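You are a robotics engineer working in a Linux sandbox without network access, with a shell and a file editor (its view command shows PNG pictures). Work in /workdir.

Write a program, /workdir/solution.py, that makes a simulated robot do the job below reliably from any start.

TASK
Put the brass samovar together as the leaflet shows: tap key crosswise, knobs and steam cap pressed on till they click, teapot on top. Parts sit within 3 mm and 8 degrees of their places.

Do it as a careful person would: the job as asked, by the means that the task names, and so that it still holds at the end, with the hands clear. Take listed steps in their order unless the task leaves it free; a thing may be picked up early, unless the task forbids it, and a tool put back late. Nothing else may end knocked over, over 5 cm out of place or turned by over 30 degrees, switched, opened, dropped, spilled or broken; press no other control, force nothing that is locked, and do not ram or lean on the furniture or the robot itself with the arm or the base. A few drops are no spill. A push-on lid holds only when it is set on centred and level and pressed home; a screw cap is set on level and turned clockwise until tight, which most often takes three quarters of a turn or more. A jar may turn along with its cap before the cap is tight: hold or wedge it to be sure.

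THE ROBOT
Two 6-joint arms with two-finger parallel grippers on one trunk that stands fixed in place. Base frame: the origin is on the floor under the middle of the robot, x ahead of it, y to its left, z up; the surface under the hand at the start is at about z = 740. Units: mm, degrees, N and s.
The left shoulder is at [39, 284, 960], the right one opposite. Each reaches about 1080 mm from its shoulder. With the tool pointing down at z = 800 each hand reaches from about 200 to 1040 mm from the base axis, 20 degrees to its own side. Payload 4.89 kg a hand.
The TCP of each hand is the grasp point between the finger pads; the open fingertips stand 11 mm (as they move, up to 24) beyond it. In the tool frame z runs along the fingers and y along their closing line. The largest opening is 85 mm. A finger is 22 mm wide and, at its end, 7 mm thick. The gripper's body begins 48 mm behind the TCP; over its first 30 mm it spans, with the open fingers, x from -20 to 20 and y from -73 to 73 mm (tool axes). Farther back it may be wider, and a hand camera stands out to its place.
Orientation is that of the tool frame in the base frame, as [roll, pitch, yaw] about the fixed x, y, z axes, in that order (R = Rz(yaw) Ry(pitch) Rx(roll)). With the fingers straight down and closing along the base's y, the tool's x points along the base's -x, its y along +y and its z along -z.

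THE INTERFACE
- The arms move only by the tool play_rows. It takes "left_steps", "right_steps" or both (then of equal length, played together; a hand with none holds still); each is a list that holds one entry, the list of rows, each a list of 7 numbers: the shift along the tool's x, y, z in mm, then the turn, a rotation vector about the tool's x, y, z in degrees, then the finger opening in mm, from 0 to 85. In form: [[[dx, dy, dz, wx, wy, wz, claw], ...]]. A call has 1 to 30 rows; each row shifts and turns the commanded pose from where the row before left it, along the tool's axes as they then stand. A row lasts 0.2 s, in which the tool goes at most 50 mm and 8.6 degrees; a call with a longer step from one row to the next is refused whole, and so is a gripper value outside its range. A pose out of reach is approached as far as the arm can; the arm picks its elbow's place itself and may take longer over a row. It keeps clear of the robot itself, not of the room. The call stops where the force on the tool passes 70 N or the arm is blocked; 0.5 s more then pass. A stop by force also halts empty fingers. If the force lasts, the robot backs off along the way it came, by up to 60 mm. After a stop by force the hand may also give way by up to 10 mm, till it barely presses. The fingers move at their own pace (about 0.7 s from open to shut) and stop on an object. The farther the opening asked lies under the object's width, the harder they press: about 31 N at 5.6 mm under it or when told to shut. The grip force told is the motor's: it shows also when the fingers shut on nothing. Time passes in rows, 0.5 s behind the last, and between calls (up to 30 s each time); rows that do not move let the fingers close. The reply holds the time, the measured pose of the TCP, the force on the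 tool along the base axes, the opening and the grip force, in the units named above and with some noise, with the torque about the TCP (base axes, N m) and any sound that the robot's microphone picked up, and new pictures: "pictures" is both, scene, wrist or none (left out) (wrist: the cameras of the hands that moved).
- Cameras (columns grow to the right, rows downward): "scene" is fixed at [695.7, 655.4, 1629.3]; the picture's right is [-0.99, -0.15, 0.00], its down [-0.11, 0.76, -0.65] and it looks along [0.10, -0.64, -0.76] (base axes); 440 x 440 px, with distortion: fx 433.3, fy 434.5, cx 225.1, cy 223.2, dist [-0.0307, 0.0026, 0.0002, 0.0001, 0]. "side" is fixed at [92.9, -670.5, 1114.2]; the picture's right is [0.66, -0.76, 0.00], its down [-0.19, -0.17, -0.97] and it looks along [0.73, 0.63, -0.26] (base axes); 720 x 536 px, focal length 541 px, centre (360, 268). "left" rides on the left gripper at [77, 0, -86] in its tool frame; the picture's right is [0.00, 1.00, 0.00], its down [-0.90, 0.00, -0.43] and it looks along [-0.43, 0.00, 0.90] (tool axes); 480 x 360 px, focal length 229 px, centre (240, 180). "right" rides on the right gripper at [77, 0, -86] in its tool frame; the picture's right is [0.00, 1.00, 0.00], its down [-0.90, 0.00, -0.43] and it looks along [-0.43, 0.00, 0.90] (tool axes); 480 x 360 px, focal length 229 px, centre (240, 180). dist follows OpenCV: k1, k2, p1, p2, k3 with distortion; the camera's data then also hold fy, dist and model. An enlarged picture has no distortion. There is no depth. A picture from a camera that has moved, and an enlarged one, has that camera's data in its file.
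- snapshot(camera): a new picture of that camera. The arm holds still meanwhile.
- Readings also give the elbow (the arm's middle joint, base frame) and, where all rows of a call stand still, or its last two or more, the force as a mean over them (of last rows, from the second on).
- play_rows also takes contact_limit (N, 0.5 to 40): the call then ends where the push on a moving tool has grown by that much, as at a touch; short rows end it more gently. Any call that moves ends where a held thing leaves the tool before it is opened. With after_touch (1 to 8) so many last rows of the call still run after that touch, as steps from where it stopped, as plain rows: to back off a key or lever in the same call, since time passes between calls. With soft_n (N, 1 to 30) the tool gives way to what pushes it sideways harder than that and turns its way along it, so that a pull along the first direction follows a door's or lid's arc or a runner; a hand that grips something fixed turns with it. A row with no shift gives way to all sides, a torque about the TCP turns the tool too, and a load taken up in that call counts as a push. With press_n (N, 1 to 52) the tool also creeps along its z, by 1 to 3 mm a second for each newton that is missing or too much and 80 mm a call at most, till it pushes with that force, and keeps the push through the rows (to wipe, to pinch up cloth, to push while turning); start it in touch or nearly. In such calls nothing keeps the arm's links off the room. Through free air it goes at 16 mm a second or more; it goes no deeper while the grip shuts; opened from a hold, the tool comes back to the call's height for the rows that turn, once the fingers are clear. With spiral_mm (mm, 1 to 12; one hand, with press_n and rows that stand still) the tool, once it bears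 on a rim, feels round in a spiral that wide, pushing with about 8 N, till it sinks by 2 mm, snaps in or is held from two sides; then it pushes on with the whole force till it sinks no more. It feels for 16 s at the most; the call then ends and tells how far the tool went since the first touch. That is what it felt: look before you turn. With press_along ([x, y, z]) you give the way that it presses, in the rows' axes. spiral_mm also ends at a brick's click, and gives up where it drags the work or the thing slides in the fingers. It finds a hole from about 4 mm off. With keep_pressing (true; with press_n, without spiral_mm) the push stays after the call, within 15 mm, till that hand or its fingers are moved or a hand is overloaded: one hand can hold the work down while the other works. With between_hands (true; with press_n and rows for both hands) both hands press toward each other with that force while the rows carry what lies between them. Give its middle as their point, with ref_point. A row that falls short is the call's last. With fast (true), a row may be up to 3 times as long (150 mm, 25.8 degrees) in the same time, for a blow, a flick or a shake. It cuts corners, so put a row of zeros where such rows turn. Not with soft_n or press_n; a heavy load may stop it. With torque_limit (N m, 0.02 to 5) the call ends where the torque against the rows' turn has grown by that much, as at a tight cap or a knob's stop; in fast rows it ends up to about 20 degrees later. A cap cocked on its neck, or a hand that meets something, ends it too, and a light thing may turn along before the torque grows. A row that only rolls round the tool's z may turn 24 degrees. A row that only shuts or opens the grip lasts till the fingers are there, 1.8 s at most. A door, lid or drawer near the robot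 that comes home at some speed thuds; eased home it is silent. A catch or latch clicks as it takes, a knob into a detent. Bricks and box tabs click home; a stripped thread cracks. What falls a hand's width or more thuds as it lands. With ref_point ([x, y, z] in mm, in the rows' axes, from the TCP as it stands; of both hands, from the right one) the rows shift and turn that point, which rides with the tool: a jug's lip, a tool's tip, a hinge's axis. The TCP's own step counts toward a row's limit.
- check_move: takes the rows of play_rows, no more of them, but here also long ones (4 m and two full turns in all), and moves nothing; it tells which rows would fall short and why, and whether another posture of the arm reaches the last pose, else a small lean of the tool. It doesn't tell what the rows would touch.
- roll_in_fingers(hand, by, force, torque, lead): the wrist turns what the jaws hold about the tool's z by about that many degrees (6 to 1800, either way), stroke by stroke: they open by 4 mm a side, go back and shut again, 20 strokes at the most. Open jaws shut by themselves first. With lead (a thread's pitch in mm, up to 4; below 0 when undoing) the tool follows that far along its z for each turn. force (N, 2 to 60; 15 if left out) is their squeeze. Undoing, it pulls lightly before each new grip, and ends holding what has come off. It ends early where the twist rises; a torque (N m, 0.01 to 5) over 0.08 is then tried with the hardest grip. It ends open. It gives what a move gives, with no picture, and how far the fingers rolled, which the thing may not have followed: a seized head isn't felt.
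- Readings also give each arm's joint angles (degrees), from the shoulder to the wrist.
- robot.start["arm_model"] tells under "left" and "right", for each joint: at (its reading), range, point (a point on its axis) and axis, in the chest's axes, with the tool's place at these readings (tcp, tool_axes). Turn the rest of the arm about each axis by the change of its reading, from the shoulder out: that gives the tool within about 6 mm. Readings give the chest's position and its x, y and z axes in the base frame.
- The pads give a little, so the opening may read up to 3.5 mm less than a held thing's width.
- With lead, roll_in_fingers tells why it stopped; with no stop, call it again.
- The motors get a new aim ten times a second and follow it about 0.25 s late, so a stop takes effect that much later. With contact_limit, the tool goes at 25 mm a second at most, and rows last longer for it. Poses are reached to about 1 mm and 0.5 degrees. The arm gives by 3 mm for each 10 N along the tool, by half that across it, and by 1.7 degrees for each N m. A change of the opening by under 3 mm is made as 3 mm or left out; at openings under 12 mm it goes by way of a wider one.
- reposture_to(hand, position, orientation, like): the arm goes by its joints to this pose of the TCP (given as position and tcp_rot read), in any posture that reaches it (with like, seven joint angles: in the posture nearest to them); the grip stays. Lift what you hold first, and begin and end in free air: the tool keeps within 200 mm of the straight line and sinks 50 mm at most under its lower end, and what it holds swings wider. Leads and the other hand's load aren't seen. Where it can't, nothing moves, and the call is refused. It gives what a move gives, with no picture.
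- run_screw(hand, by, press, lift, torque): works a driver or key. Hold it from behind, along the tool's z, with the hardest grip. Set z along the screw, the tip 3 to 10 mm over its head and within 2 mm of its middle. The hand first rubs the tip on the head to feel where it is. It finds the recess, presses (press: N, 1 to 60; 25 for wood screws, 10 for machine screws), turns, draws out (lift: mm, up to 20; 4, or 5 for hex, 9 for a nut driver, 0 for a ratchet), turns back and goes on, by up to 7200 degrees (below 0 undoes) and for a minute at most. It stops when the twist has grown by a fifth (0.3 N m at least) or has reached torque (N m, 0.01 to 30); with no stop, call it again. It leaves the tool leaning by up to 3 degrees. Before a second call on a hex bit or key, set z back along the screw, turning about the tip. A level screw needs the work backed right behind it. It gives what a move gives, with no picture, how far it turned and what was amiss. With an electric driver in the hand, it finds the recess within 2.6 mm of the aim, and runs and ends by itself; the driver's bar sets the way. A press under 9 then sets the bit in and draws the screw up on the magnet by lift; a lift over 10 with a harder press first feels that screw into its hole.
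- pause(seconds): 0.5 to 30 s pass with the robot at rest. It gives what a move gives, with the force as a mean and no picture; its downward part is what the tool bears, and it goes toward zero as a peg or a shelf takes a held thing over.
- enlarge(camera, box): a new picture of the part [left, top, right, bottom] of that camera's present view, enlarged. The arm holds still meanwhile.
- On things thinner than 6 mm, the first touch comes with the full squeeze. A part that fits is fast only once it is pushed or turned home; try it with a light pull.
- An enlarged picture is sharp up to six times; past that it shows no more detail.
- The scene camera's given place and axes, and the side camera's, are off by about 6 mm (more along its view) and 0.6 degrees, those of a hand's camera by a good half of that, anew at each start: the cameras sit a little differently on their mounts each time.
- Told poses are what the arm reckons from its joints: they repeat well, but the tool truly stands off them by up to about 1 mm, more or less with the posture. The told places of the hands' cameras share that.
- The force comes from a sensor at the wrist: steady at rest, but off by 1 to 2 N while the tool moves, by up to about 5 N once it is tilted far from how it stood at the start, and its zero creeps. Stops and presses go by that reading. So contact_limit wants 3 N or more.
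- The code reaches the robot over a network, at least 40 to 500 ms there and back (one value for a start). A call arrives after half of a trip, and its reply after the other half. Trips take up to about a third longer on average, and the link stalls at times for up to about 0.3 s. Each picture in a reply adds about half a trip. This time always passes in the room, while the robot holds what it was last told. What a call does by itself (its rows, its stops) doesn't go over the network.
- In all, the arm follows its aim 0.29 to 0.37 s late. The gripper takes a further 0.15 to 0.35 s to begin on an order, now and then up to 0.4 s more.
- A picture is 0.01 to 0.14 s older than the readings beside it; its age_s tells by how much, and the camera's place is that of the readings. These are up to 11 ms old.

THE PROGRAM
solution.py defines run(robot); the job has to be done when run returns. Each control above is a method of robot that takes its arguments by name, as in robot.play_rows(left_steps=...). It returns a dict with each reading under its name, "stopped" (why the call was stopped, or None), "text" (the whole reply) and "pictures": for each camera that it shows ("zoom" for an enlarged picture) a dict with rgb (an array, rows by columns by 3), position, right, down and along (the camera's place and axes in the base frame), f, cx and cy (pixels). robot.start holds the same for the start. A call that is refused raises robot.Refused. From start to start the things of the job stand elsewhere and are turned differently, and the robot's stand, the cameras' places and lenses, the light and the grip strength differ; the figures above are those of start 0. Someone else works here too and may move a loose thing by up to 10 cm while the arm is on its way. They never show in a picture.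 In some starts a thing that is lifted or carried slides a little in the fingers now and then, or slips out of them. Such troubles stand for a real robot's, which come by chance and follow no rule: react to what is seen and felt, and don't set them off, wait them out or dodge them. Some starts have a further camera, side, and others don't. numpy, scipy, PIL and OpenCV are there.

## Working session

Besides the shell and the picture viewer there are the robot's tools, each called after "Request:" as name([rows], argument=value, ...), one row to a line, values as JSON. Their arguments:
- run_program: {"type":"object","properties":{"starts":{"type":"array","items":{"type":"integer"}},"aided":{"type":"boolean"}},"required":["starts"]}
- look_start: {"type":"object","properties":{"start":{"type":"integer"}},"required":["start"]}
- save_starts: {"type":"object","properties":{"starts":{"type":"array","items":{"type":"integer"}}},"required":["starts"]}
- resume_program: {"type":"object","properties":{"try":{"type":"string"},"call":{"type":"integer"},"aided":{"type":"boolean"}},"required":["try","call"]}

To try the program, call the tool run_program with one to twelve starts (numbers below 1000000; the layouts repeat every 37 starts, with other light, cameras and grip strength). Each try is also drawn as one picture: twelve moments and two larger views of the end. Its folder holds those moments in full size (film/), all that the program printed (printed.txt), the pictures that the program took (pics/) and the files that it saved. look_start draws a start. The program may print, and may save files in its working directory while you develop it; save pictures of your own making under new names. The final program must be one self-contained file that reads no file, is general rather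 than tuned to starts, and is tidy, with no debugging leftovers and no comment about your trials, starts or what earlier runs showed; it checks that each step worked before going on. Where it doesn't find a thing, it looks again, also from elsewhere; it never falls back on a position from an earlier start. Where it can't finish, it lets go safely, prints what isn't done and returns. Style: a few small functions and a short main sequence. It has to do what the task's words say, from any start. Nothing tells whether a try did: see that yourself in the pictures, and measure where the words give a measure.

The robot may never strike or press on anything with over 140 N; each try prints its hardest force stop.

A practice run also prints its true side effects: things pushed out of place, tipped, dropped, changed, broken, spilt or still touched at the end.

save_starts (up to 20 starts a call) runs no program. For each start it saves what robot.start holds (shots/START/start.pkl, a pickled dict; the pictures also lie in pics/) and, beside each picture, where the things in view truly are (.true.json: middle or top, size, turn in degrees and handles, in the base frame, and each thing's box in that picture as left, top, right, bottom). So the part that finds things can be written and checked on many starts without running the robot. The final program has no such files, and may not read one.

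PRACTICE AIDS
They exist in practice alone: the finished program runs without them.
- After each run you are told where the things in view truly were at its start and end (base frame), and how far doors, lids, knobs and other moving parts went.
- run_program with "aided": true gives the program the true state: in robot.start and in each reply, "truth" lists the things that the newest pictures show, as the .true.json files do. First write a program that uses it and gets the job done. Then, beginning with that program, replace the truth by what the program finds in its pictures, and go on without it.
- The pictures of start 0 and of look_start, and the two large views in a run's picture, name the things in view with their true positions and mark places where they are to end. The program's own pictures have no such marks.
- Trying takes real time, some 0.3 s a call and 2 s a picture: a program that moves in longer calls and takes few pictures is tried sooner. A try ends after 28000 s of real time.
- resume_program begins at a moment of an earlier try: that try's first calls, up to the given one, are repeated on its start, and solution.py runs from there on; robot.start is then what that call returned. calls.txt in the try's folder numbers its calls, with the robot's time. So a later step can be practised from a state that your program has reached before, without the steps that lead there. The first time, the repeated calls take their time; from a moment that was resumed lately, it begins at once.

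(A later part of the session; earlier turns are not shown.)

```bash
cd /workdir/dev && cat p1_geom.py p1_parts.py p2_fit.py
```

```text
"""Assemble the brass samovar in the leaflet's order, with two arms and their hand cameras.

Units are mm, degrees and N. A pose is a 4 x 4 matrix in the base frame. A part's own frame has
its origin in the middle of its foot and z along its axis; the urn's tap points along its -y.
"""
import itertools
from collections import namedtuple
from contextlib import suppress
from functools import cache, cached_property

import cv2
import numpy as np
from scipy.ndimage import gaussian_filter1d, maximum_filter1d
from scipy.spatial import ConvexHull, cKDTree
from scipy.spatial.distance import cdist
from scipy.spatial.transform import Rotation, Slerp

TABLE = 740.0
X, Y, Z = np.eye(3)
inv = np.linalg.inv
norm = np.linalg.norm


class Trouble(Exception):
    """A step did not work out."""


class NoWay(Trouble):
    """No hand can make the move."""


class OutOfSight(Trouble):
    """Too little of a part shows in the picture."""


# ---------------------------------------------------------------- poses

def shift(x=0.0, y=0.0, z=0.0):
    pose = np.eye(4)
    pose[:3, 3] = x, y, z
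    return pose


def turn(vector):
    pose = np.eye(4)
    pose[:3, :3] = cv2.Rodrigues(np.radians(np.asarray(vector, float)))[0]
    return pose


def turn_of(pose):
    return Rotation.from_matrix(pose[:3, :3]).as_rotvec(degrees=True)


def nudge(step):
    """The pose made of three shifts and a rotation vector."""
    return shift(*step[:3]) @ turn(step[3:])


def apply(pose, points):
    return np.asarray(points) @ pose[:3, :3].T + pose[:3, 3]


def angle_between(a, b):
    return np.degrees(np.arctan2(norm(np.cross(a, b)), np.dot(a, b)))


def swing(a, b):
    """The shortest rotation vector that takes direction a to direction b."""
    axis = np.cross(a, b)
    return angle_between(a, b) * (axis / norm(axis) if norm(axis) > 1e-9 else X)


# ---------------------------------------------------------------- solids

def ring(radius, height, angles):
    return np.stack(np.broadcast_arrays(radius * np.cos(angles), radius * np.sin(angles), height), -1)


class Lathe:
    """A solid of revolution, given as r, z, r, z, ... anticlockwise round its section."""

    def __init__(self, *profile, frame=np.eye(4), creased=True):
        self.frame, self.creased = frame, creased
        self.corners = np.reshape(profile, (-1, 2)).astype(float)
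        self.sides = np.diff(self.corners, axis=0)
        self.normals = self.sides[:, ::-1] * (1, -1) / norm(self.sides, axis=1)[:, None]

    def skin(self, spacing):
        points = []
        for corner, side in zip(self.corners, self.sides):
            for share in np.linspace(0, 1, int(norm(side) / spacing) + 1, endpoint=False):
                r, z = corner + share * side
                points.append(ring(r, z, np.linspace(0, 2 * np.pi, int(6.3 * r / spacing) + 4, endpoint=False)))
        return np.vstack(points)

    def edges(self, eye, spacing):
        """Points, tangents and outward directions along the creases and contours seen from eye."""
        found = [np.zeros((0, 3, 3))]
        for (r, z), before, after in zip(self.corners[1:], self.normals, np.roll(self.normals, -1, 0)):
            if r > 0 and self.creased:
                angles = np.linspace(0, 2 * np.pi, int(6.3 * r / spacing) + 8, endpoint=False)
                points = ring(r, z, angles)
                facing = [np.sum(ring(*normal, angles) * (eye - points), 1) > 0 for normal in (before, after)]
                sharp = before @ after < 0.8
                keep = facing[0] | facing[1] if sharp else facing[0] ^ facing[1]
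                found.append(np.stack([points, ring(1, 0, angles + np.pi / 2), ring(*before + after, angles)], 1)[keep])
        for (r, z), side, normal in zip(self.corners, self.sides, self.normals):
            cosine = (r - normal[1] * (eye[2] - z) / normal[0]) / (norm(eye[:2]) + 1e-9) if normal[0] > 0 else 2
            if abs(cosine) < 1:
                count = int(norm(side) / spacing) + 1
                along = (r, z) + (np.arange(count)[:, None] + 0.5) / count * side
                for angle in np.arctan2(eye[1], eye[0]) + np.arccos(cosine) * np.array([-1, 1]):
                    angles = np.full(count, angle)
                    found.append(np.stack([ring(*along.T, angles), ring(*side, angles), ring(*normal, angles)], 1))
        return np.vstack(found)

    def hides(self, points, eye):
        """Which of the lines from the points to eye pass through the solid."""
        ray = eye - points
        rise = np.where(np.abs(ray[:, 2:]) < 1e-3, 1e-3, ray[:, 2:])
        first, slope = (self.corners[:-1, 1] - points[:, 2:]) / rise, self.sides[:, 1] / rise
        flat = np.sum(ray[:, :2] ** 2, 1)[:, None]
        mixed = np.sum(ray[:, :2] * points[:, :2], 1)[:, None]
        own = np.sum(points[:, :2] ** 2, 1)[:, None]
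        r, dr = self.corners[:-1, 0], self.sides[:, 0]
        a = flat * slope ** 2 - dr ** 2 + 1e-12
        b = (flat * first + mixed) * slope - r * dr
        square = b * b - a * (own + (2 * mixed + flat * first) * first - r * r)
        root, hit = np.sqrt(np.abs(square)), False
        for share in (-b - root) / a, (-b + root) / a:
            hit = hit | (square > 0) & (np.abs(share - 0.5) < 0.5) & (np.abs(first + share * slope - 0.5) < 0.5)
        return hit.any(1)


class Block:
    """A box between two corners."""

    def __init__(self, low, high, frame=np.eye(4)):
        self.frame = frame @ shift(*np.add(low, high) / 2)
        self.half = np.abs(np.subtract(high, low)) / 2

    def skin(self, spacing):
        grid = np.meshgrid(*[np.linspace(-h, h, int(2 * h / spacing) + 2) for h in self.half])
        points = np.stack(grid, -1).reshape(-1, 3)
        return points[self.distance(points) > -1e-6]

    def edges(self, eye, spacing):
        found = []
        for axis, signs in itertools.product(range(3), itertools.product((-1, 1), repeat=2)):
            out, tangent = np.insert(signs, axis, 0), np.eye(3)[axis]
            along = np.arange(1 - self.half[axis], self.half[axis] - 1, spacing)
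            found += [[out * self.half + a * tangent, tangent, out] for a in along]
        return np.array(found)

    def hides(self, points, eye):
        ray = eye - points + 1e-9
        middle, half = -points / ray, self.half / np.abs(ray)
        return np.maximum((middle - half).max(1), 0) < np.minimum((middle + half).min(1), 1)

    def distance(self, points):
        over = np.abs(points) - self.half
        return norm(np.maximum(over, 0), axis=1) + np.minimum(over.max(1), 0)


def rods(radius, *joints):
    """Round bars from joint to joint."""
    return [Lathe(0, 0, radius, 0, radius, norm(b - a), 0, norm(b - a), frame=shift(*a) @ turn(swing(Z, b - a)),
                  creased=len(joints) == 2) for a, b in itertools.pairwise(np.array(joints, float))]


def skin(solids, spacing):
    """Points on the surfaces of the solids."""
    return np.vstack([apply(solid.frame, solid.skin(spacing)) for solid in solids])


def hidden(bodies, points, eye):
    """Which points are hidden from eye by the bodies, each a pair of solids and their pose."""
    result = np.zeros(len(points), bool)
    for solids, pose in bodies:
        for solid in solids:
            local = inv(pose @ solid.frame)
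            result[~result] = solid.hides(apply(local, points[~result]), apply(local, eye))
    return result


def outline(solids, pose, eye, spacing, others):
    """Points and tangents, in the base frame, of the edges of the solids that eye can see."""
    edges = []
    for solid in solids:
        frame = pose @ solid.frame
        edges.append(solid.edges(apply(inv(frame), eye), spacing) @ frame[:3, :3].T)
        edges[-1][:, 0] += frame[:3, 3]
    points, tangents, out = np.vstack(edges).transpose(1, 0, 2)
    lifted = points + 0.2 * out / norm(out, axis=1)[:, None]
    seen = ~hidden([(solids, pose), *others], lifted, eye)
    return points[seen], tangents[seen]


def finger_tip(gap):
    """How far the fingertips stand beyond the TCP at this opening."""
    return np.sqrt(57.15 ** 2 - (gap / 2 - 5.5) ** 2) - 32.6


def bar(a, b, width, thickness):
    """A link of the gripper between two points (y, z)."""
    a, b = np.array([0, *a]), np.array([0, *b])
    return Block((-width, -thickness, -thickness), (width, thickness, norm(b - a) + thickness),
                 shift(*a) @ turn(swing(Z, b - a)))


def gripper(gap):
    """The hand as boxes in the tool's frame; the fingers come first and the camera last."""
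    tip, y = finger_tip(gap), gap / 2
    knuckle = 57 + 0.13 * gap, tip - 85 - 0.1 * gap
    sides = [[Block((-11, s * y, tip - 37.5), (11, s * (y + 7), tip)),
              Block((-7.5, s * y, tip - 45), (7.5, s * (y + 13.5), tip - 6.5)),
              bar((s * (y + 7.5), tip - 44), (s * 13, -76), 19.5, 6),
              bar((s * (y + 25), tip - 50), (s * knuckle[0], knuckle[1]), 13.5, 6.5)] for s in (-1, 1)]
    return [*itertools.chain(*zip(*sides)), Block((-20, -22, -100), (20, 22, -48)),
            Block((-22, -68, -100), (22, 68, -65)), Block((-48, -40, -200), (40, 40, -98)),
            Block((-57, -22, -124), (-30, 22, -79)), Block((38, -18, -124), (97, 18, -80))]


def pad_faces(gap):
    """The faces of the finger pads that a hand's own camera sees."""
    tip, y = finger_tip(gap), gap / 2
    return [face for s in (-1, 1) for face in (Block((-11, s * y, tip - 37.7), (11, s * y, tip - 0.4)),
                                               Block((11, s * (y + 1.5), tip - 37.7), (11, s * (y + 6.65), tip - 3.7)))]


# ---------------------------------------------------------------- the samovar's parts

ROUND = 36
ANY_TURN, ANY_LEAN = range(0, 360, 10), range(-150, 151, 10)
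SOME_TURNS, SOME_LEANS = ANY_TURN[::3], range(-160, 161, 20)

# The fingers close, `width` apart, on the stretch of the frame's z axis from `low` to `high`.
# The tool may be turned about that axis, and lean away from it.
Hold = namedtuple("Hold", "low high width turns leans frame", defaults=((0,), range(-60, 61, 10), np.eye(4)))


class Part:
    """A thing on the table.

    It looks the same in `mates` turns about its axis. It stands upright or `lies` at one of some
    attitudes, each a tilt of its axis and a roll about it; `falls` are those it takes only by mishap.
    Its place is `seat` in the frame of `base`, and it sinks by `entry` on its way there."""

    def __init__(self, name, solids, mates=1, lies=(), falls=(), holds=(), base=None, seat=None, entry=0, clicks=False):
        self.name, self.solids, self.mates, self.lies, self.falls = name, solids, mates, lies, falls
        self.holds, self.base, self.seat, self.entry, self.clicks = holds, base, seat, entry, clicks
        self.coarse = skin(solids, 7)
        self.box = Block(self.coarse.min(0), self.coarse.max(0))
        self.skin = skin(solids, min(self.box.half.max() / 15, 2.5))
        self.pose, self.mounted, self.misses = None, False, []

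    def resting(self, tilt, roll, step):
        """Its poses at rest on the table, turned step by step, with its middle over the origin."""
        pose = turn(tilt * X) @ turn(roll * Z) @ inv(self.box.frame)
        pose = shift(z=TABLE - apply(pose, self.skin)[:, 2].min()) @ pose
        return [turn((yaw - 90) * Z) @ pose for yaw in range(0, 360 if tilt % 180 else 360 // self.mates, step)]

    def rivals(self, pose):
        """Poses that a part which lies on the table like this could be mistaken in."""
        tilt = angle_between(pose[:3, 2], Z)
        alike = [way for way in (*self.lies, *self.falls) if abs(way[0] - tilt) < 20 < tilt and self.on_table(pose)]
        return [shift(*self.middle(pose)[:2]) @ other for way in alike for other in self.resting(*way, 30)]

    def leeway(self, pose):
        """For the part at rest: a frame, and how far the pose may be off along and about its axes."""
        frame = shift(*self.middle(pose)) @ turn(np.degrees(np.arctan2(-pose[0, 2], pose[1, 2])) * Z)
        lying = abs(pose[2, 2]) < 0.95
        return np.array([2.5, 2.5, 0.7, 0.9 * lying, 0.9 * lying, 3] if self.on_table(pose) else [1.0] * 6), frame

    @property
    def place(self):
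        return self.base.pose @ self.seat

    @property
    def top(self):
        return apply(self.pose, 2 * self.box.half[2] * Z)

    def on_table(self, pose):
        return apply(pose, self.coarse)[:, 2].min() < TABLE + 10

    def middle(self, pose):
        return (pose @ self.box.frame)[:3, 3]


def samovar():
    """The stand and the key block, which stay where they are, then the parts in the leaflet's order."""
    def pin(x, y, r):
        return Lathe(0, 10, r, 10, r, 18.5, r - 0.9, 20.2, 0, 20.2, frame=shift(x, y))

    def bow(x, z):
        return Lathe(3.8, 0, 5, -2.1, 7.2, -2.1, 8.5, 0, 7.2, 2.1, 5, 2.1, 3.8, 0, frame=shift(x, 0, z) @ turn(90 * X))

    def handle(s):
        stays = [rods(2.8, (s * 61, y, 99), (s * 78, y, 99), (s * 86.5, y, 107)) for y in (-20, 20)]
        return itertools.chain(rods(7, (s * 88.2, -26, 111), (s * 88.2, 26, 111)), *stays)

    def endwise(length):
        return Hold(0, 0, length, (0, 180), [0], shift(z=length / 2) @ turn(90 * X))

    stand = Part("stand", [Lathe(0, 0, 55.5, 0, 58, 3, 58, 11, 28.5, 20, 28, 23, 36, 30, 36, 55, 32, 55, 31.3, 54,
                                 31.3, 30, 0, 30)], ROUND)
    block = Part("key block", [Block((-30, -25, 0), (30, 25, 26))], 2)
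    grate = Part("grate", [Lathe(0, 0, 29, 0, 29, 3.5, 6, 3.5, 6, 28.5, 5, 30, 0, 30)], ROUND,
                 falls=[(132, 0), (55, 0)], holds=[Hold(12, 28, 12), Hold(2, 2, 58, leans=ANY_LEAN)],
                 base=stand, seat=shift(z=30), entry=25)
    urn = Part("urn", [Lathe(19, 0, 29, 0, 29, 10, 37, 11, 39, 19, 52.3, 28.3, 61.4, 45, 65, 63, 65.6, 82, 61.7, 110,
                             59.4, 120, 64, 129, 64, 130, 58, 130, 58, 60, 52, 42, 38, 28, 22.4, 24, 22.4, 167, 21, 168, 19.2, 168, 19, 0),
                       Lathe(0, 28, 5, 28.5, 9.6, 32.5, 9.6, 59.3, 6.2, 59.3, 5.4, 58, 5.4, 40, 0, 40, frame=shift(0, -90.3)),
                       *rods(4.5, (0, -63, 47), (0, -81, 47)), *handle(1), *handle(-1),
                       *rods(4.2, (0, -99, 46.5), (0, -113, 45), (0, -117, 39), (0, -119, 26))],
               falls=[(tilt, s * roll) for tilt, roll in ((88, 153), (61, 78), (62, 120), (116, 30)) for s in (-1, 1)],
               holds=[Hold(140, 166, 44.8, ANY_TURN)], base=stand, seat=shift(z=41), entry=19)
    key = Part("tap key", [Lathe(0, 0, 3.6, 0, 4.9, 2.5, 4.9, 20.8, 8.5, 20.8, 8.5, 23.8, 2.4, 25.5, 2.2, 38, 0, 38),
                           bow(-9, 35.8), bow(9, 35.8), bow(0, 46.9)], 2, [(101, 0)], [(69, 90)],
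               holds=[Hold(35.8, 35.8, 35, [90], ANY_LEAN), Hold(33, 47, 4.3), Hold(10, 10, 9.8, [90], ANY_LEAN)],
               base=urn, seat=shift(0, -90.3, 40.3), entry=19)
    lid = Part("lid", [Lathe(53, 0, 55, 0, 56, 1, 56, 5, 64, 5, 64, 10, 28.4, 10, 28.4, 27.3, 23.8, 27.3, 23.8, 6, 53, 6,
                             53, 0), pin(-48, 0, 2.8), pin(48, 0, 2.8), pin(0, 48, 4.2)],
               holds=[Hold(14, 27, 56.8, ANY_TURN)], base=urn, seat=shift(z=123.8), entry=38)
    knob = [Lathe(0, 10, 3, 10, 3, 1, 4.3, 0, 7.4, 0, 7.4, 11, 10.9, 16, 10.9, 26, 5.8, 31, 0, 31)]
    knobs = [Part(name, knob, ROUND, [(90, 0)], [(78, 0), (135, 0), (180, 0)],
                  [Hold(16, 26, 21.8, leans=ANY_LEAN), endwise(31), Hold(1, 9, 14.8, leans=ANY_LEAN)],
                  base=lid, seat=shift(x, 0, 10.4), entry=10, clicks=True) for name, x in (("left knob", -48), ("right knob", 48))]
    cap = Part("steam cap", [Lathe(0, 10, 4.7, 10, 4.7, 1, 5.9, 0, 8.45, 0, 8.45, 18, 4, 22, 1.8, 26, 0, 26)],
               ROUND, [(90, 0)], [(130, 0)], [Hold(6, 18, 16.9, leans=ANY_LEAN), endwise(26)],
               base=lid, seat=shift(0, 48, 10.4), entry=10, clicks=True)
    crown = Part("crown", [Lathe(25, 0, 27.8, 0, 27.8, 18.8, 37.1, 32.2, 37.1, 32.8, 34.5, 32.8, 25.1, 17.8, 15.9, 17.8,
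                                 15.9, 16, 23.6, 16, 23.6, 1.2, 25, 0)], ROUND,
                 falls=[(74, 0), (180, 0)], holds=[Hold(32, 32, 74, leans=ANY_LEAN), Hold(3, 17, 55.6, leans=ANY_LEAN)],
                 base=urn, seat=shift(z=153.7), entry=16)
    tumbles = (57, (50, 130)), (99, (57, 117)), (124, (60, 111))
    teapot = Part("teapot", [Lathe(0, 0, 21, 0, 22, 4, 29.2, 13.8, 36.9, 24, 39.3, 32, 37.1, 47.2, 30, 55.7, 23.1, 59.8, 24, 66,
                                   19.9, 66, 19.9, 22, 17, 14, 10, 9, 0, 8),
                             *rods(4.7, (35.6, 0, 27), (48.8, 0, 34), (52.7, 0, 46.7), (54.5, 0, 54), (62, 0, 60.8)),
                             *rods(3.6, (-35, 0, 50), (-50, 0, 54), (-57, 0, 52), (-60.4, 0, 43), (-56, 0, 36), (-37, 0, 25.5))],
                  falls=[(180, 0), (60, 90), (60, -90)] + [(tilt, 90 + s * roll) for tilt, rolls in tumbles for roll in rolls for s in (-1, 1)],
                  holds=[Hold(65, 65, 47.6, ANY_TURN, range(-30, 31, 10)), Hold(33, 33, 78.6, SOME_TURNS, SOME_LEANS)],
                  base=crown, seat=shift(z=17.8) @ turn(180 * Z), entry=15)
    teapot_lid = Part("teapot lid", [Lathe(0, 0, 17, 0, 18.7, 1.6, 18.7, 6.5, 25, 6.5, 25, 8.8, 7.7, 16.5, 8, 26.8, 4, 31,
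                                           0, 31)], ROUND, falls=[(134, 0)],
                      holds=[Hold(18, 27, 16), Hold(7.6, 7.6, 50, leans=ANY_LEAN)], base=teapot, seat=shift(z=59.5), entry=7)
    return [stand, block, grate, urn, key, lid, *knobs, cap, crown, teapot, teapot_lid]


# ---------------------------------------------------------------- fitting edges in pictures

OPPONENT = np.array([[0.33, 0.33, 0.33], [1.2, -1.2, 0], [0.5, 0.5, -1]], np.float32)


class View:
    """A picture of a hand's camera."""

    def __init__(self, picture, tool, mount, gap):
        self.rgb, self.f = picture["rgb"], picture["f"]
        self.centre = np.array([picture["cx"], picture["cy"]]) - 0.5
        self.tool, self.camera = tool, tool @ mount
        self.hand = gripper(gap)[:-1], tool
        self.smooth = cv2.GaussianBlur(self.rgb.astype(np.float32) @ OPPONENT.T, (0, 0), 1.0)

    @property
    def eye(self):
        return self.camera[:3, 3]

    def project(self, points):
        local = apply(inv(self.camera), points)
        return self.centre + self.f * local[..., :2] / np.maximum(local[..., 2:], 1)

    def at_height(self, pixels, z):
        """Where the rays of these pixels meet the level z."""
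        rays = np.insert((pixels - self.centre) / self.f, 2, 1, axis=-1) @ self.camera[:3, :3].T
        return self.eye + rays * (z - self.eye[2]) / np.minimum(rays[..., 2:], -0.05)

    def contains(self, pixels, border=3):
        return np.all((pixels > border) & (pixels < np.array(self.rgb.shape[1::-1]) - border - 1), axis=-1)


def sample(image, pixels):
    return cv2.remap(image, pixels.astype(np.float32), None, cv2.INTER_LINEAR, borderMode=cv2.BORDER_REPLICATE)


class Probes:
    """Short lines across a model's edges, and where along each the picture shows an edge."""
    REACH = 48

    def __init__(self, view, solids, pose, others=()):
        self.scale = view.f / norm(pose[:3, 3] - view.eye)
        points, tangents = outline(solids, pose, view.eye, 5 / self.scale, [view.hand, *others])
        pixels = view.project(points)
        along = view.project(points + 0.01 * tangents) - pixels
        along /= norm(along, axis=1)[:, None] + 1e-12
        keep = view.contains(pixels)
        if keep.sum() < 20:
            raise OutOfSight("a part is out of sight")
        self.points, self.pixels, along = points[keep], pixels[keep], along[keep]
        self.view, self.across = view, along[:, ::-1] * (1, -1)
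        self.steps = np.arange(-self.REACH, self.REACH + 1)
        lines = self.pixels[:, None] + self.steps[:, None] * self.across[:, None]
        strips = [sample(view.smooth, lines + k * along[:, None]) for k in (-2, 0, 2)]
        slope = norm(np.gradient(np.mean(strips, 0), axis=1), axis=2)
        slope = np.maximum(slope - 0.5 * norm(strips[2] - strips[0], axis=2) / 4, 0)
        before, after = np.roll(slope, 1, 1), np.roll(slope, -1, 1)
        peak = (slope > before) & (slope >= after) & (np.abs(self.steps) < self.REACH)
        self.strength = peak * slope ** 2 / (slope ** 2 + 2.5 ** 2)
        self.offsets = self.steps + peak * 0.5 * (after - before) / np.maximum(2 * slope - before - after, 1e-6)

    def rates(self, frame):
        """Pixels across each edge for a small nudge of the model about this frame."""
        moved = [apply(frame @ nudge(0.01 * step) @ inv(frame), self.points) for step in np.eye(6)]
        return np.sum((self.view.project(np.array(moved)) - self.pixels) * self.across, 2).T / 0.01

    def support(self, expected, blur):
        """Edge strength summed over the probes, for each row of expected offsets."""
        wide = gaussian_filter1d(maximum_filter1d(self.strength, 2 * int(blur) + 1), blur)
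        columns = np.clip(np.rint(expected).astype(int) + self.REACH, 0, 2 * self.REACH)
        return wide[np.arange(len(wide)), columns].sum(-1)

    def match(self, expected, blur):
        """The offset of the edge near each expected one, and how sure it is."""
        weights = self.strength * np.exp(-0.5 * ((self.offsets - expected[:, None]) / blur) ** 2)
        total = weights.sum(1) + 1e-9
        return np.sum(weights * self.offsets, 1) / total, weights.max(1)


def descend(lines, rates, step, spread, blurs):
    """Pull the nudge toward the nearest edges; spread is how far each of its six parts may be off."""
    for blur in blurs:
        offsets, weights = lines.match(rates @ step, blur)
        pull = 0.1 * rates.T * weights
        step = np.linalg.solve(np.diag(1 / spread ** 2) + pull @ rates, pull @ offsets)
    return weights.mean(), step


def fit(view, solids, pose, spread, frame=None, others=()):
    """The pose near the given one whose edges suit the view best, and the share of edges found.

    spread tells how far the pose may be off along and about the axes of frame."""
    spread = np.maximum(spread, 1e-3)
    frame = shift(*pose[:3, 3]) if frame is None else frame
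    lines = Probes(view, solids, pose, others)
    rates = lines.rates(frame)
    tries = np.random.default_rng(0).normal(size=(2500, 6)) * spread
    starts = [np.zeros(6), *tries[np.argsort(-lines.support(tries @ rates.T, 2.0))[:6]]]
    step = max((descend(lines, rates, start, spread, (3, 3, 2, 2, 1.5, 1.5)) for start in starts), key=lambda r: r[0])[1]
    pose = frame @ nudge(step) @ inv(frame) @ pose
    lines = Probes(view, solids, pose, others)
    support, step = descend(lines, lines.rates(frame), np.zeros(6), spread * 0.5, (2, 1.5, 1.5, 1.5))
    return frame @ nudge(step) @ inv(frame) @ pose, support


def locate(view, part, pose, spread, frame, others):
    """Fit the part near the pose, with wider and wider searches."""
    starts = [(width, pose, spread, frame) for width in (1, 3, 6)]
    starts += [(2, rival, *part.leeway(rival)) for rival in part.rivals(pose)]
    best, found = 0.39, None
    for width, start, spread, frame in starts:
        seen, support = fit(view, part.solids, start, spread * np.where(spread < 1, 1, width), frame, others)
        if support > best + 0.06:
            best, found = support, seen
    if found is None:
        raise Trouble(f"the {part.name} is not where it should be")
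    return found


def true_turn(view, part, pose, others):
    """The pose, turned about its axis to where the part's small details show best; None if that is unclear."""
    def evidence(turned):
        with suppress(OutOfSight):
            lines = Probes(view, part.solids[1:], turned, [(part.solids[:1], turned), *others])
            return np.sum(lines.match(np.zeros(len(lines.points)), 1 + lines.scale)[1] - 0.4)
        return 0

    poses = [pose @ turn(yaw * Z) for yaw in range(0, 360, 4)]
    scores = [evidence(turned) for turned in poses]
    best = np.argmax(scores)
    return poses[best] if scores[best] > np.roll(scores, -best)[7:-6].max() + 6 else None
```

```bash
cd /workdir/dev && cat p3_find.py p4_arm.py
```

```text
# ---------------------------------------------------------------- finding parts by their silhouettes

LEANING = np.array([4, 4, 4, 8, 8, 4])


def chroma(rgb):
    logs = np.log(cv2.GaussianBlur(rgb.astype(np.float32), (0, 0), 0.9) + 8)
    return logs[..., 1:2] - logs[..., ::2]


def table_colour(rgb):
    colours = chroma(rgb)
    return np.median(colours[(colours[..., 0] > 0.08) & (colours[..., 1] < 0.45)], 0)


def square(size):
    return np.ones((size, size), np.uint8)


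class Masks:
    """Half-size masks of a view: what is not bare table, what the hand hides, and what tells nothing."""

    def __init__(self, view, green):
        self.view = view
        off = (chroma(view.rgb) - green)[::2, ::2]
        light = view.smooth[::2, ::2, 0]
        dark = light < 0.45 * cv2.medianBlur(light.astype(np.uint8), 41)
        self.filled = (off[..., 0] < -0.5 * green[0]) | (np.abs(off[..., 1]) > 0.2) | dark & (off[..., 0] < -0.3 * green[0])
        self.pixels = 2.0 * np.moveaxis(np.indices(light.shape)[::-1], 0, -1)
        hand = hidden([view.hand], view.at_height(self.pixels, TABLE).reshape(-1, 3), view.eye)
        self.hand = cv2.dilate(hand.reshape(light.shape).astype(np.uint8), square(5)) > 0
        bare = cv2.morphologyEx(np.uint8(~self.filled & ~self.hand), cv2.MORPH_OPEN, square(9))
        table = cv2.fillConvexPoly(bare, cv2.convexHull(cv2.findNonZero(bare)), 1) if bare.any() else bare
        self.blind = self.hand | (table == 0)

    def silhouette(self, part, pose):
        pixels = self.view.project(apply(pose, part.skin))
        columns, rows = np.rint(pixels[self.view.contains(pixels, 0)] / 2).astype(int).T
        mask = np.zeros(self.filled.shape, np.uint8)
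        mask[rows, columns] = 1
        return cv2.morphologyEx(mask, cv2.MORPH_CLOSE, square(5))

    def explained(self, parts):
        return cv2.dilate(sum((self.silhouette(part, part.pose) for part in parts), 0 * self.hand.astype(np.uint8)), square(5)) > 0

    def blob(self, known, tried):
        """The place and radius of the most distinct blob on the table that nothing explains, or None."""
        ground = self.view.at_height(self.pixels, TABLE + 10)
        scale = norm(ground - self.view.eye, axis=2) * 2 / self.view.f
        seen = ~self.blind & ~self.explained(known)
        layers = np.float32(np.dstack([self.filled & seen, seen]))
        regions = cv2.connectedComponents(np.uint8(self.filled | self.blind))[1]
        joined = np.isin(regions, regions[self.blind])
        allowed = (np.abs(ground[..., 0] - 870) < 350) & (np.abs(ground[..., 1]) < 680)
        for point, radius in tried:
            allowed &= norm(ground - point, axis=2) > radius + 8
        best, found = 0.35, None
        for size in 2, 3, 5, 8, 12, 18, 27:
            inner, outer = (cv2.boxFilter(layers, -1, (2 * k + 1,) * 2, normalize=False, borderType=cv2.BORDER_CONSTANT)
                            for k in (size, 2 * size))
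            core, rim = (sums[..., 0] / np.maximum(sums[..., 1], 3 * size ** 2) for sums in (inner, outer - inner))
            contrast = (core - rim - 0.25 * joined) * (allowed & (np.abs(size * scale - 63) < 57))
            if contrast.max() > best:
                at = np.unravel_index(contrast.argmax(), contrast.shape)
                best, found = contrast[at], (ground[at], size * scale[at])
        return found

    def match(self, part, pose, evidence):
        """Slide the part's silhouette over the evidence. Returns the best contrast and the pose there."""
        inside = self.silhouette(part, pose)
        rim = cv2.dilate(inside, square(9)) - inside
        if self.view.contains(self.view.project(apply(pose, part.coarse))).mean() < 0.8 or inside.sum() < 150:
            return 0, pose
        kernel = (inside / inside.sum() - rim / max(rim.sum(), 1)).astype(np.float32)
        contrast = cv2.matchTemplate(np.pad(evidence, 36, constant_values=0.5), kernel, cv2.TM_CCORR)
        _, best, _, at = cv2.minMaxLoc(contrast)
        middle = part.middle(pose)
        moved = self.view.at_height(self.view.project(middle) + 2 * (np.array(at) - 36), middle[2])
        return best, shift(*moved - middle) @ pose


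def identify(masks, point, missing, known, fallen):
    """Which of the missing parts shows at the point, and its pose, or None. It may have fallen over, if so told."""
    view = masks.view
    evidence = np.where(masks.blind | masks.explained(known), 0.5, masks.filled).astype(np.float32)
    guesses = []
    kinds = {id(part.solids): part for part in missing}.values()
    for part, attitude in [(part, way) for part in kinds for way in [(0, 0), *part.lies, *part.falls * fallen]]:
        poses = part.resting(*attitude, 15)
        place = view.at_height(view.project(point), part.middle(poses[0])[2])
        matches = [masks.match(part, shift(*place[:2]) @ pose, evidence) for pose in poses]
        doubt = 0.05 * (attitude in part.falls)
        guesses += [(*masks.match(part, pose, evidence), part, doubt) for _, pose in sorted(matches, key=lambda m: -m[0])[:3]]
    results = []
    for contrast, pose, part, doubt in sorted(guesses, key=lambda g: -g[0])[:40 if fallen else 9]:
        spread, frame = part.leeway(pose)
        for spread, doubt in [(spread, doubt), (LEANING, doubt + 0.12)][:(contrast > 0.5) * (1 + fallen)]:
            with suppress(Trouble):
                seen, support = fit(view, part.solids, pose, spread, frame, bodies(known))
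                results.append((support * masks.match(part, seen, evidence)[0] - doubt, part, seen))
    score, part, pose = max(results, key=lambda r: r[0], default=(0, None, None))
    return (part, pose) if score > 0.42 else None


def bodies(parts):
    return [(part.solids, part.pose) for part in parts]


# ---------------------------------------------------------------- arms

HOVER = 55
DOWN = np.diag([-1.0, 1, -1, 1])
SIGN = {"left": 1, "right": -1}
MOUNTING = np.array([3, 3, 3, 0.35, 0.35, 0.35])


def aimed(azimuth, tilt, roll=0.0):
    """The tool pointing down, then tilted toward azimuth; with tilt > 0 its camera is underneath."""
    return turn(azimuth * Z) @ turn(-tilt * Y) @ turn(roll * Z) @ DOWN


def posture(side, poses):
    """For an array of tool poses: the joints, the degrees to spare, and balls that cover the arm."""
    mirror = np.diag([1.0, SIGN[side], 1, 1])
    poses = mirror @ poses @ mirror
    shoulder = np.array([60, 420, 960])
    wrist = poses[..., :3, 3] - 242 * poses[..., :3, 2] - shoulder
    span = np.maximum(norm(wrist[..., :2], axis=-1), 135)
    pan = np.arctan2(wrist[..., 1], wrist[..., 0]) + np.arcsin(134 / span)
    ahead, aside = ring(1, 0, pan), ring(1, 0, pan + np.pi / 2)
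    pitch = np.arctan2(-np.sum(ahead * poses[..., :3, 2], -1), -poses[..., 2, 2])
    sideways = [np.sum(aside * poses[..., :3, k], -1) for k in range(3)]
    out, up = np.sqrt(span ** 2 - 134 ** 2) - 100 * np.cos(pitch), wrist[..., 2] + 100 * np.sin(pitch)
    elbow = np.arccos(np.clip((out ** 2 + up ** 2 - 425 ** 2 - 392 ** 2) / (2 * 425 * 392), -1, 1))
    lift = np.arctan2(out, up) - np.arctan2(392 * np.sin(elbow), 425 + 392 * np.cos(elbow))
    joints = np.degrees(np.stack([-pan, lift, elbow, lift + elbow - pitch, np.arccos(-sideways[2].clip(-1, 1)),
                                  np.arctan2(-sideways[0], sideways[1])], -1))
    spare = np.minimum(joints - (-70, -60, 6, -40, 15, -173), (80, 105, 150, 260, 163, 173) - joints).min(-1)
    at_elbow = 425 * (ahead * np.sin(lift)[..., None] + Z * np.cos(lift)[..., None])
    at_wrist = ahead * out[..., None] + Z * up[..., None]
    balls = [at_elbow + share * (at_wrist - at_elbow) for share in np.linspace(0, 1, 6)]
    balls += [at_wrist - 65 * aside, at_wrist - 134 * aside, wrist]
    return joints, spare, (np.stack(balls, -2) + shoulder) * (1, SIGN[side], 1)


def between(start, end, shares, wind):
    """Poses on the straight way from start to end; wind adds a whole turn about the vertical."""
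    delta = end @ inv(start)
    quaternion = Rotation.from_matrix(delta[:3, :3]).as_quat(canonical=True)
    twist = np.degrees(2 * np.arctan2(quaternion[2], quaternion[3])) + wind
    lean = turn_of(turn(-twist * Z) @ delta)
    poses = np.array([turn(share * twist * Z) @ turn(share * lean) @ start for share in shares])
    poses[:, :3, 3] = start[:3, 3] + np.outer(shares, (end - start)[:3, 3])
    return poses


def paced(way, pace):
    """One pose for each row along a way of poses, with a gentle start and stop."""
    places, turns = np.array(way)[:, :3, 3], Rotation.from_matrix(np.array(way)[:, :3, :3])
    effort = np.maximum(norm(np.diff(places, axis=0), axis=1) / pace, np.degrees((turns[1:] * turns[:-1].inv()).magnitude()) / 7)
    effort = np.append(0, np.cumsum(effort + 1e-6))
    speeds = np.ones(int(effort[-1] + 1.8))
    speeds[[0, -1]] = 0.6
    ticks = np.minimum(np.cumsum(speeds) / speeds.sum(), 1) * effort[-1]
    rows = np.array([shift(*(np.interp(tick, effort, axis) for axis in places.T)) for tick in ticks])
    rows[:, :3, :3] = Slerp(effort, turns)(ticks).as_matrix()
    return rows


class Arm:
    """One arm: what it reads, where it is told to be, and its camera."""

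    def __init__(self, robot, side):
        self.robot, self.side, self.snapped = robot, side, False
        self.read(robot.start)
        self.aim, self.opening = self.pose, 85.0
        told = np.eye(4)
        told[:3] = np.transpose([robot.start["pictures"][side][key] for key in ("right", "down", "along", "position")])
        self.mount = inv(self.pose) @ told
        self.lens = {key: robot.start["pictures"][side][key] for key in ("f", "cx", "cy")}
        self.green = table_colour(robot.start["pictures"][side]["rgb"])
        self.home = shift(480, SIGN[side] * 450, 1120) @ DOWN

    @property
    def away(self):
        return norm(self.aim - self.home) > 5

    def read(self, reply):
        reading = {key[len(self.side) + 1:]: value for key, value in reply.items() if key.startswith(self.side)}
        self.pose = shift(*reading["position"])
        self.pose[:3, :3] = Rotation.from_euler("xyz", reading["tcp_rot"], degrees=True).as_matrix()
        self.force = np.array(reading.get("mean force", reading["ft_force"]))
        self.gap, self.text = reading["finger_gap"], reply["text"]
        self.snapped |= any(sound in reply["text"] for sound in ("snap", "click"))

    def play(self, poses, **options):
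        """Go through the poses, one row each. Returns why the arm stopped early, or None."""
        for first in range(0, len(poses), 30):
            rows = []
            for pose in poses[first:first + 30]:
                step, self.aim = inv(self.aim) @ pose, pose
                rows.append([*step[:3, 3].tolist(), *turn_of(step).tolist(), float(self.opening)])
            reply = self.robot.play_rows(**{self.side + "_steps": [rows]}, **options)
            self.read(reply)
            if stopped := reply["stopped"]:
                self.aim = self.pose
                if "left the tool" in stopped:
                    raise Trouble(f"the part slipped out of the {self.side} hand")
                return stopped
        return None

    def follow(self, path):
        """Go along a path through free air and come to rest at its end."""
        stopped = self.play([*path, path[-1], path[-1]])
        error = inv(self.aim) @ self.pose
        if norm(error[:3, 3]) > 2 or norm(turn_of(error)) > 1.2:
            self.aim = self.pose
        if stopped:
            raise Trouble(f"the {self.side} arm {stopped}")

    def straight(self, pose):
        self.follow(paced([self.aim, pose], 25))

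    def lower(self, pose, pace):
        """Go down to the pose at this pace, and slowly at the end. Returns whether a touch ended it."""
        pose = pose @ inv(self.pose) @ self.aim
        near = shift(z=min(12, self.aim[2, 3] - pose[2, 3])) @ pose
        return self.play([*paced([self.aim, near], pace), *paced([near, pose], 0.9), pose, pose], contact_limit=4) is not None

    def feel_down(self, rest, floor):
        """Push lightly down to the floor height, giving way sideways. rest is the force read in free air."""
        self.play([self.aim] * 3)
        for _ in range(30):
            push = self.force - rest
            if push[2] > 9 or self.pose[2, 3] < floor:
                break
            self.play([shift(*0.12 * push[:2], -1.5) @ self.aim] * 4)
        self.ease(rest)

    def press(self, rest, floor):
        """Push straight down, harder and harder, until something snaps, pushes sideways or gives way to the floor height."""
        start = self.pose
        for _ in range(25):
            push = self.force - rest
            if self.snapped or push[2] > 50 or norm(push[:2]) > 5 or self.pose[2, 3] < floor:
                break
            self.play([shift(*0.6 * (start - self.pose)[:2, 3], -2.2) @ self.aim] * 3)
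        self.ease(rest)

    def ease(self, rest):
        """Take back most of a push."""
        if (self.force - rest)[2] > 3:
            self.play([shift(z=-0.8 * (self.aim - self.pose)[2, 3]) @ self.aim] * 3)

    def grip(self, opening):
        self.opening = opening
        self.play([self.aim] * 3)

    def let_go(self, opening):
        self.grip(opening)
        self.straight(shift(z=HOVER) @ self.aim)

    def snapshot(self):
        return View(self.robot.snapshot(camera=self.side)["pictures"][self.side], self.pose, self.mount, self.gap)

    def zoom(self, points, margin):
        """An enlarged picture that shows the points with a margin (mm) round them."""
        local = apply(inv(self.pose @ self.mount), points)
        centre = np.array([self.lens["cx"], self.lens["cy"]])
        pixels = centre + self.lens["f"] * local[:, :2] / np.maximum(local[:, 2:], 30)
        need = np.ptp(pixels, axis=0) / 2 + self.lens["f"] * margin / max(local[:, 2].mean(), 30)
        half = centre * np.clip((need / centre).max(), 1 / 6, 1)
        middle = np.clip((pixels.min(0) + pixels.max(0)) / 2, half, 2 * centre - half)
        box = np.rint([*middle - half, *middle + half]).astype(int).tolist()
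        return View(self.robot.enlarge(camera=self.side, box=box)["pictures"]["zoom"], self.pose, self.mount, self.gap)

    def calibrate(self):
        """Find how the camera truly sits on the hand, from a picture of the finger pads."""
        self.grip(50)
        faces = pad_faces(self.gap)
        view = self.zoom(apply(self.pose, skin(faces, 99)), 6)
        view.hand = [], self.pose
        starts = [self.pose @ shift(x, 0, z) for x in (-3, 3) for z in range(-8, 9, 4)]
        pose, support = max((fit(view, faces, start, MOUNTING, view.camera) for start in starts), key=lambda found: found[1])
        if support < 0.55:
            raise Trouble(f"the {self.side} camera does not show the finger pads clearly")
        self.mount = inv(pose) @ view.camera
```

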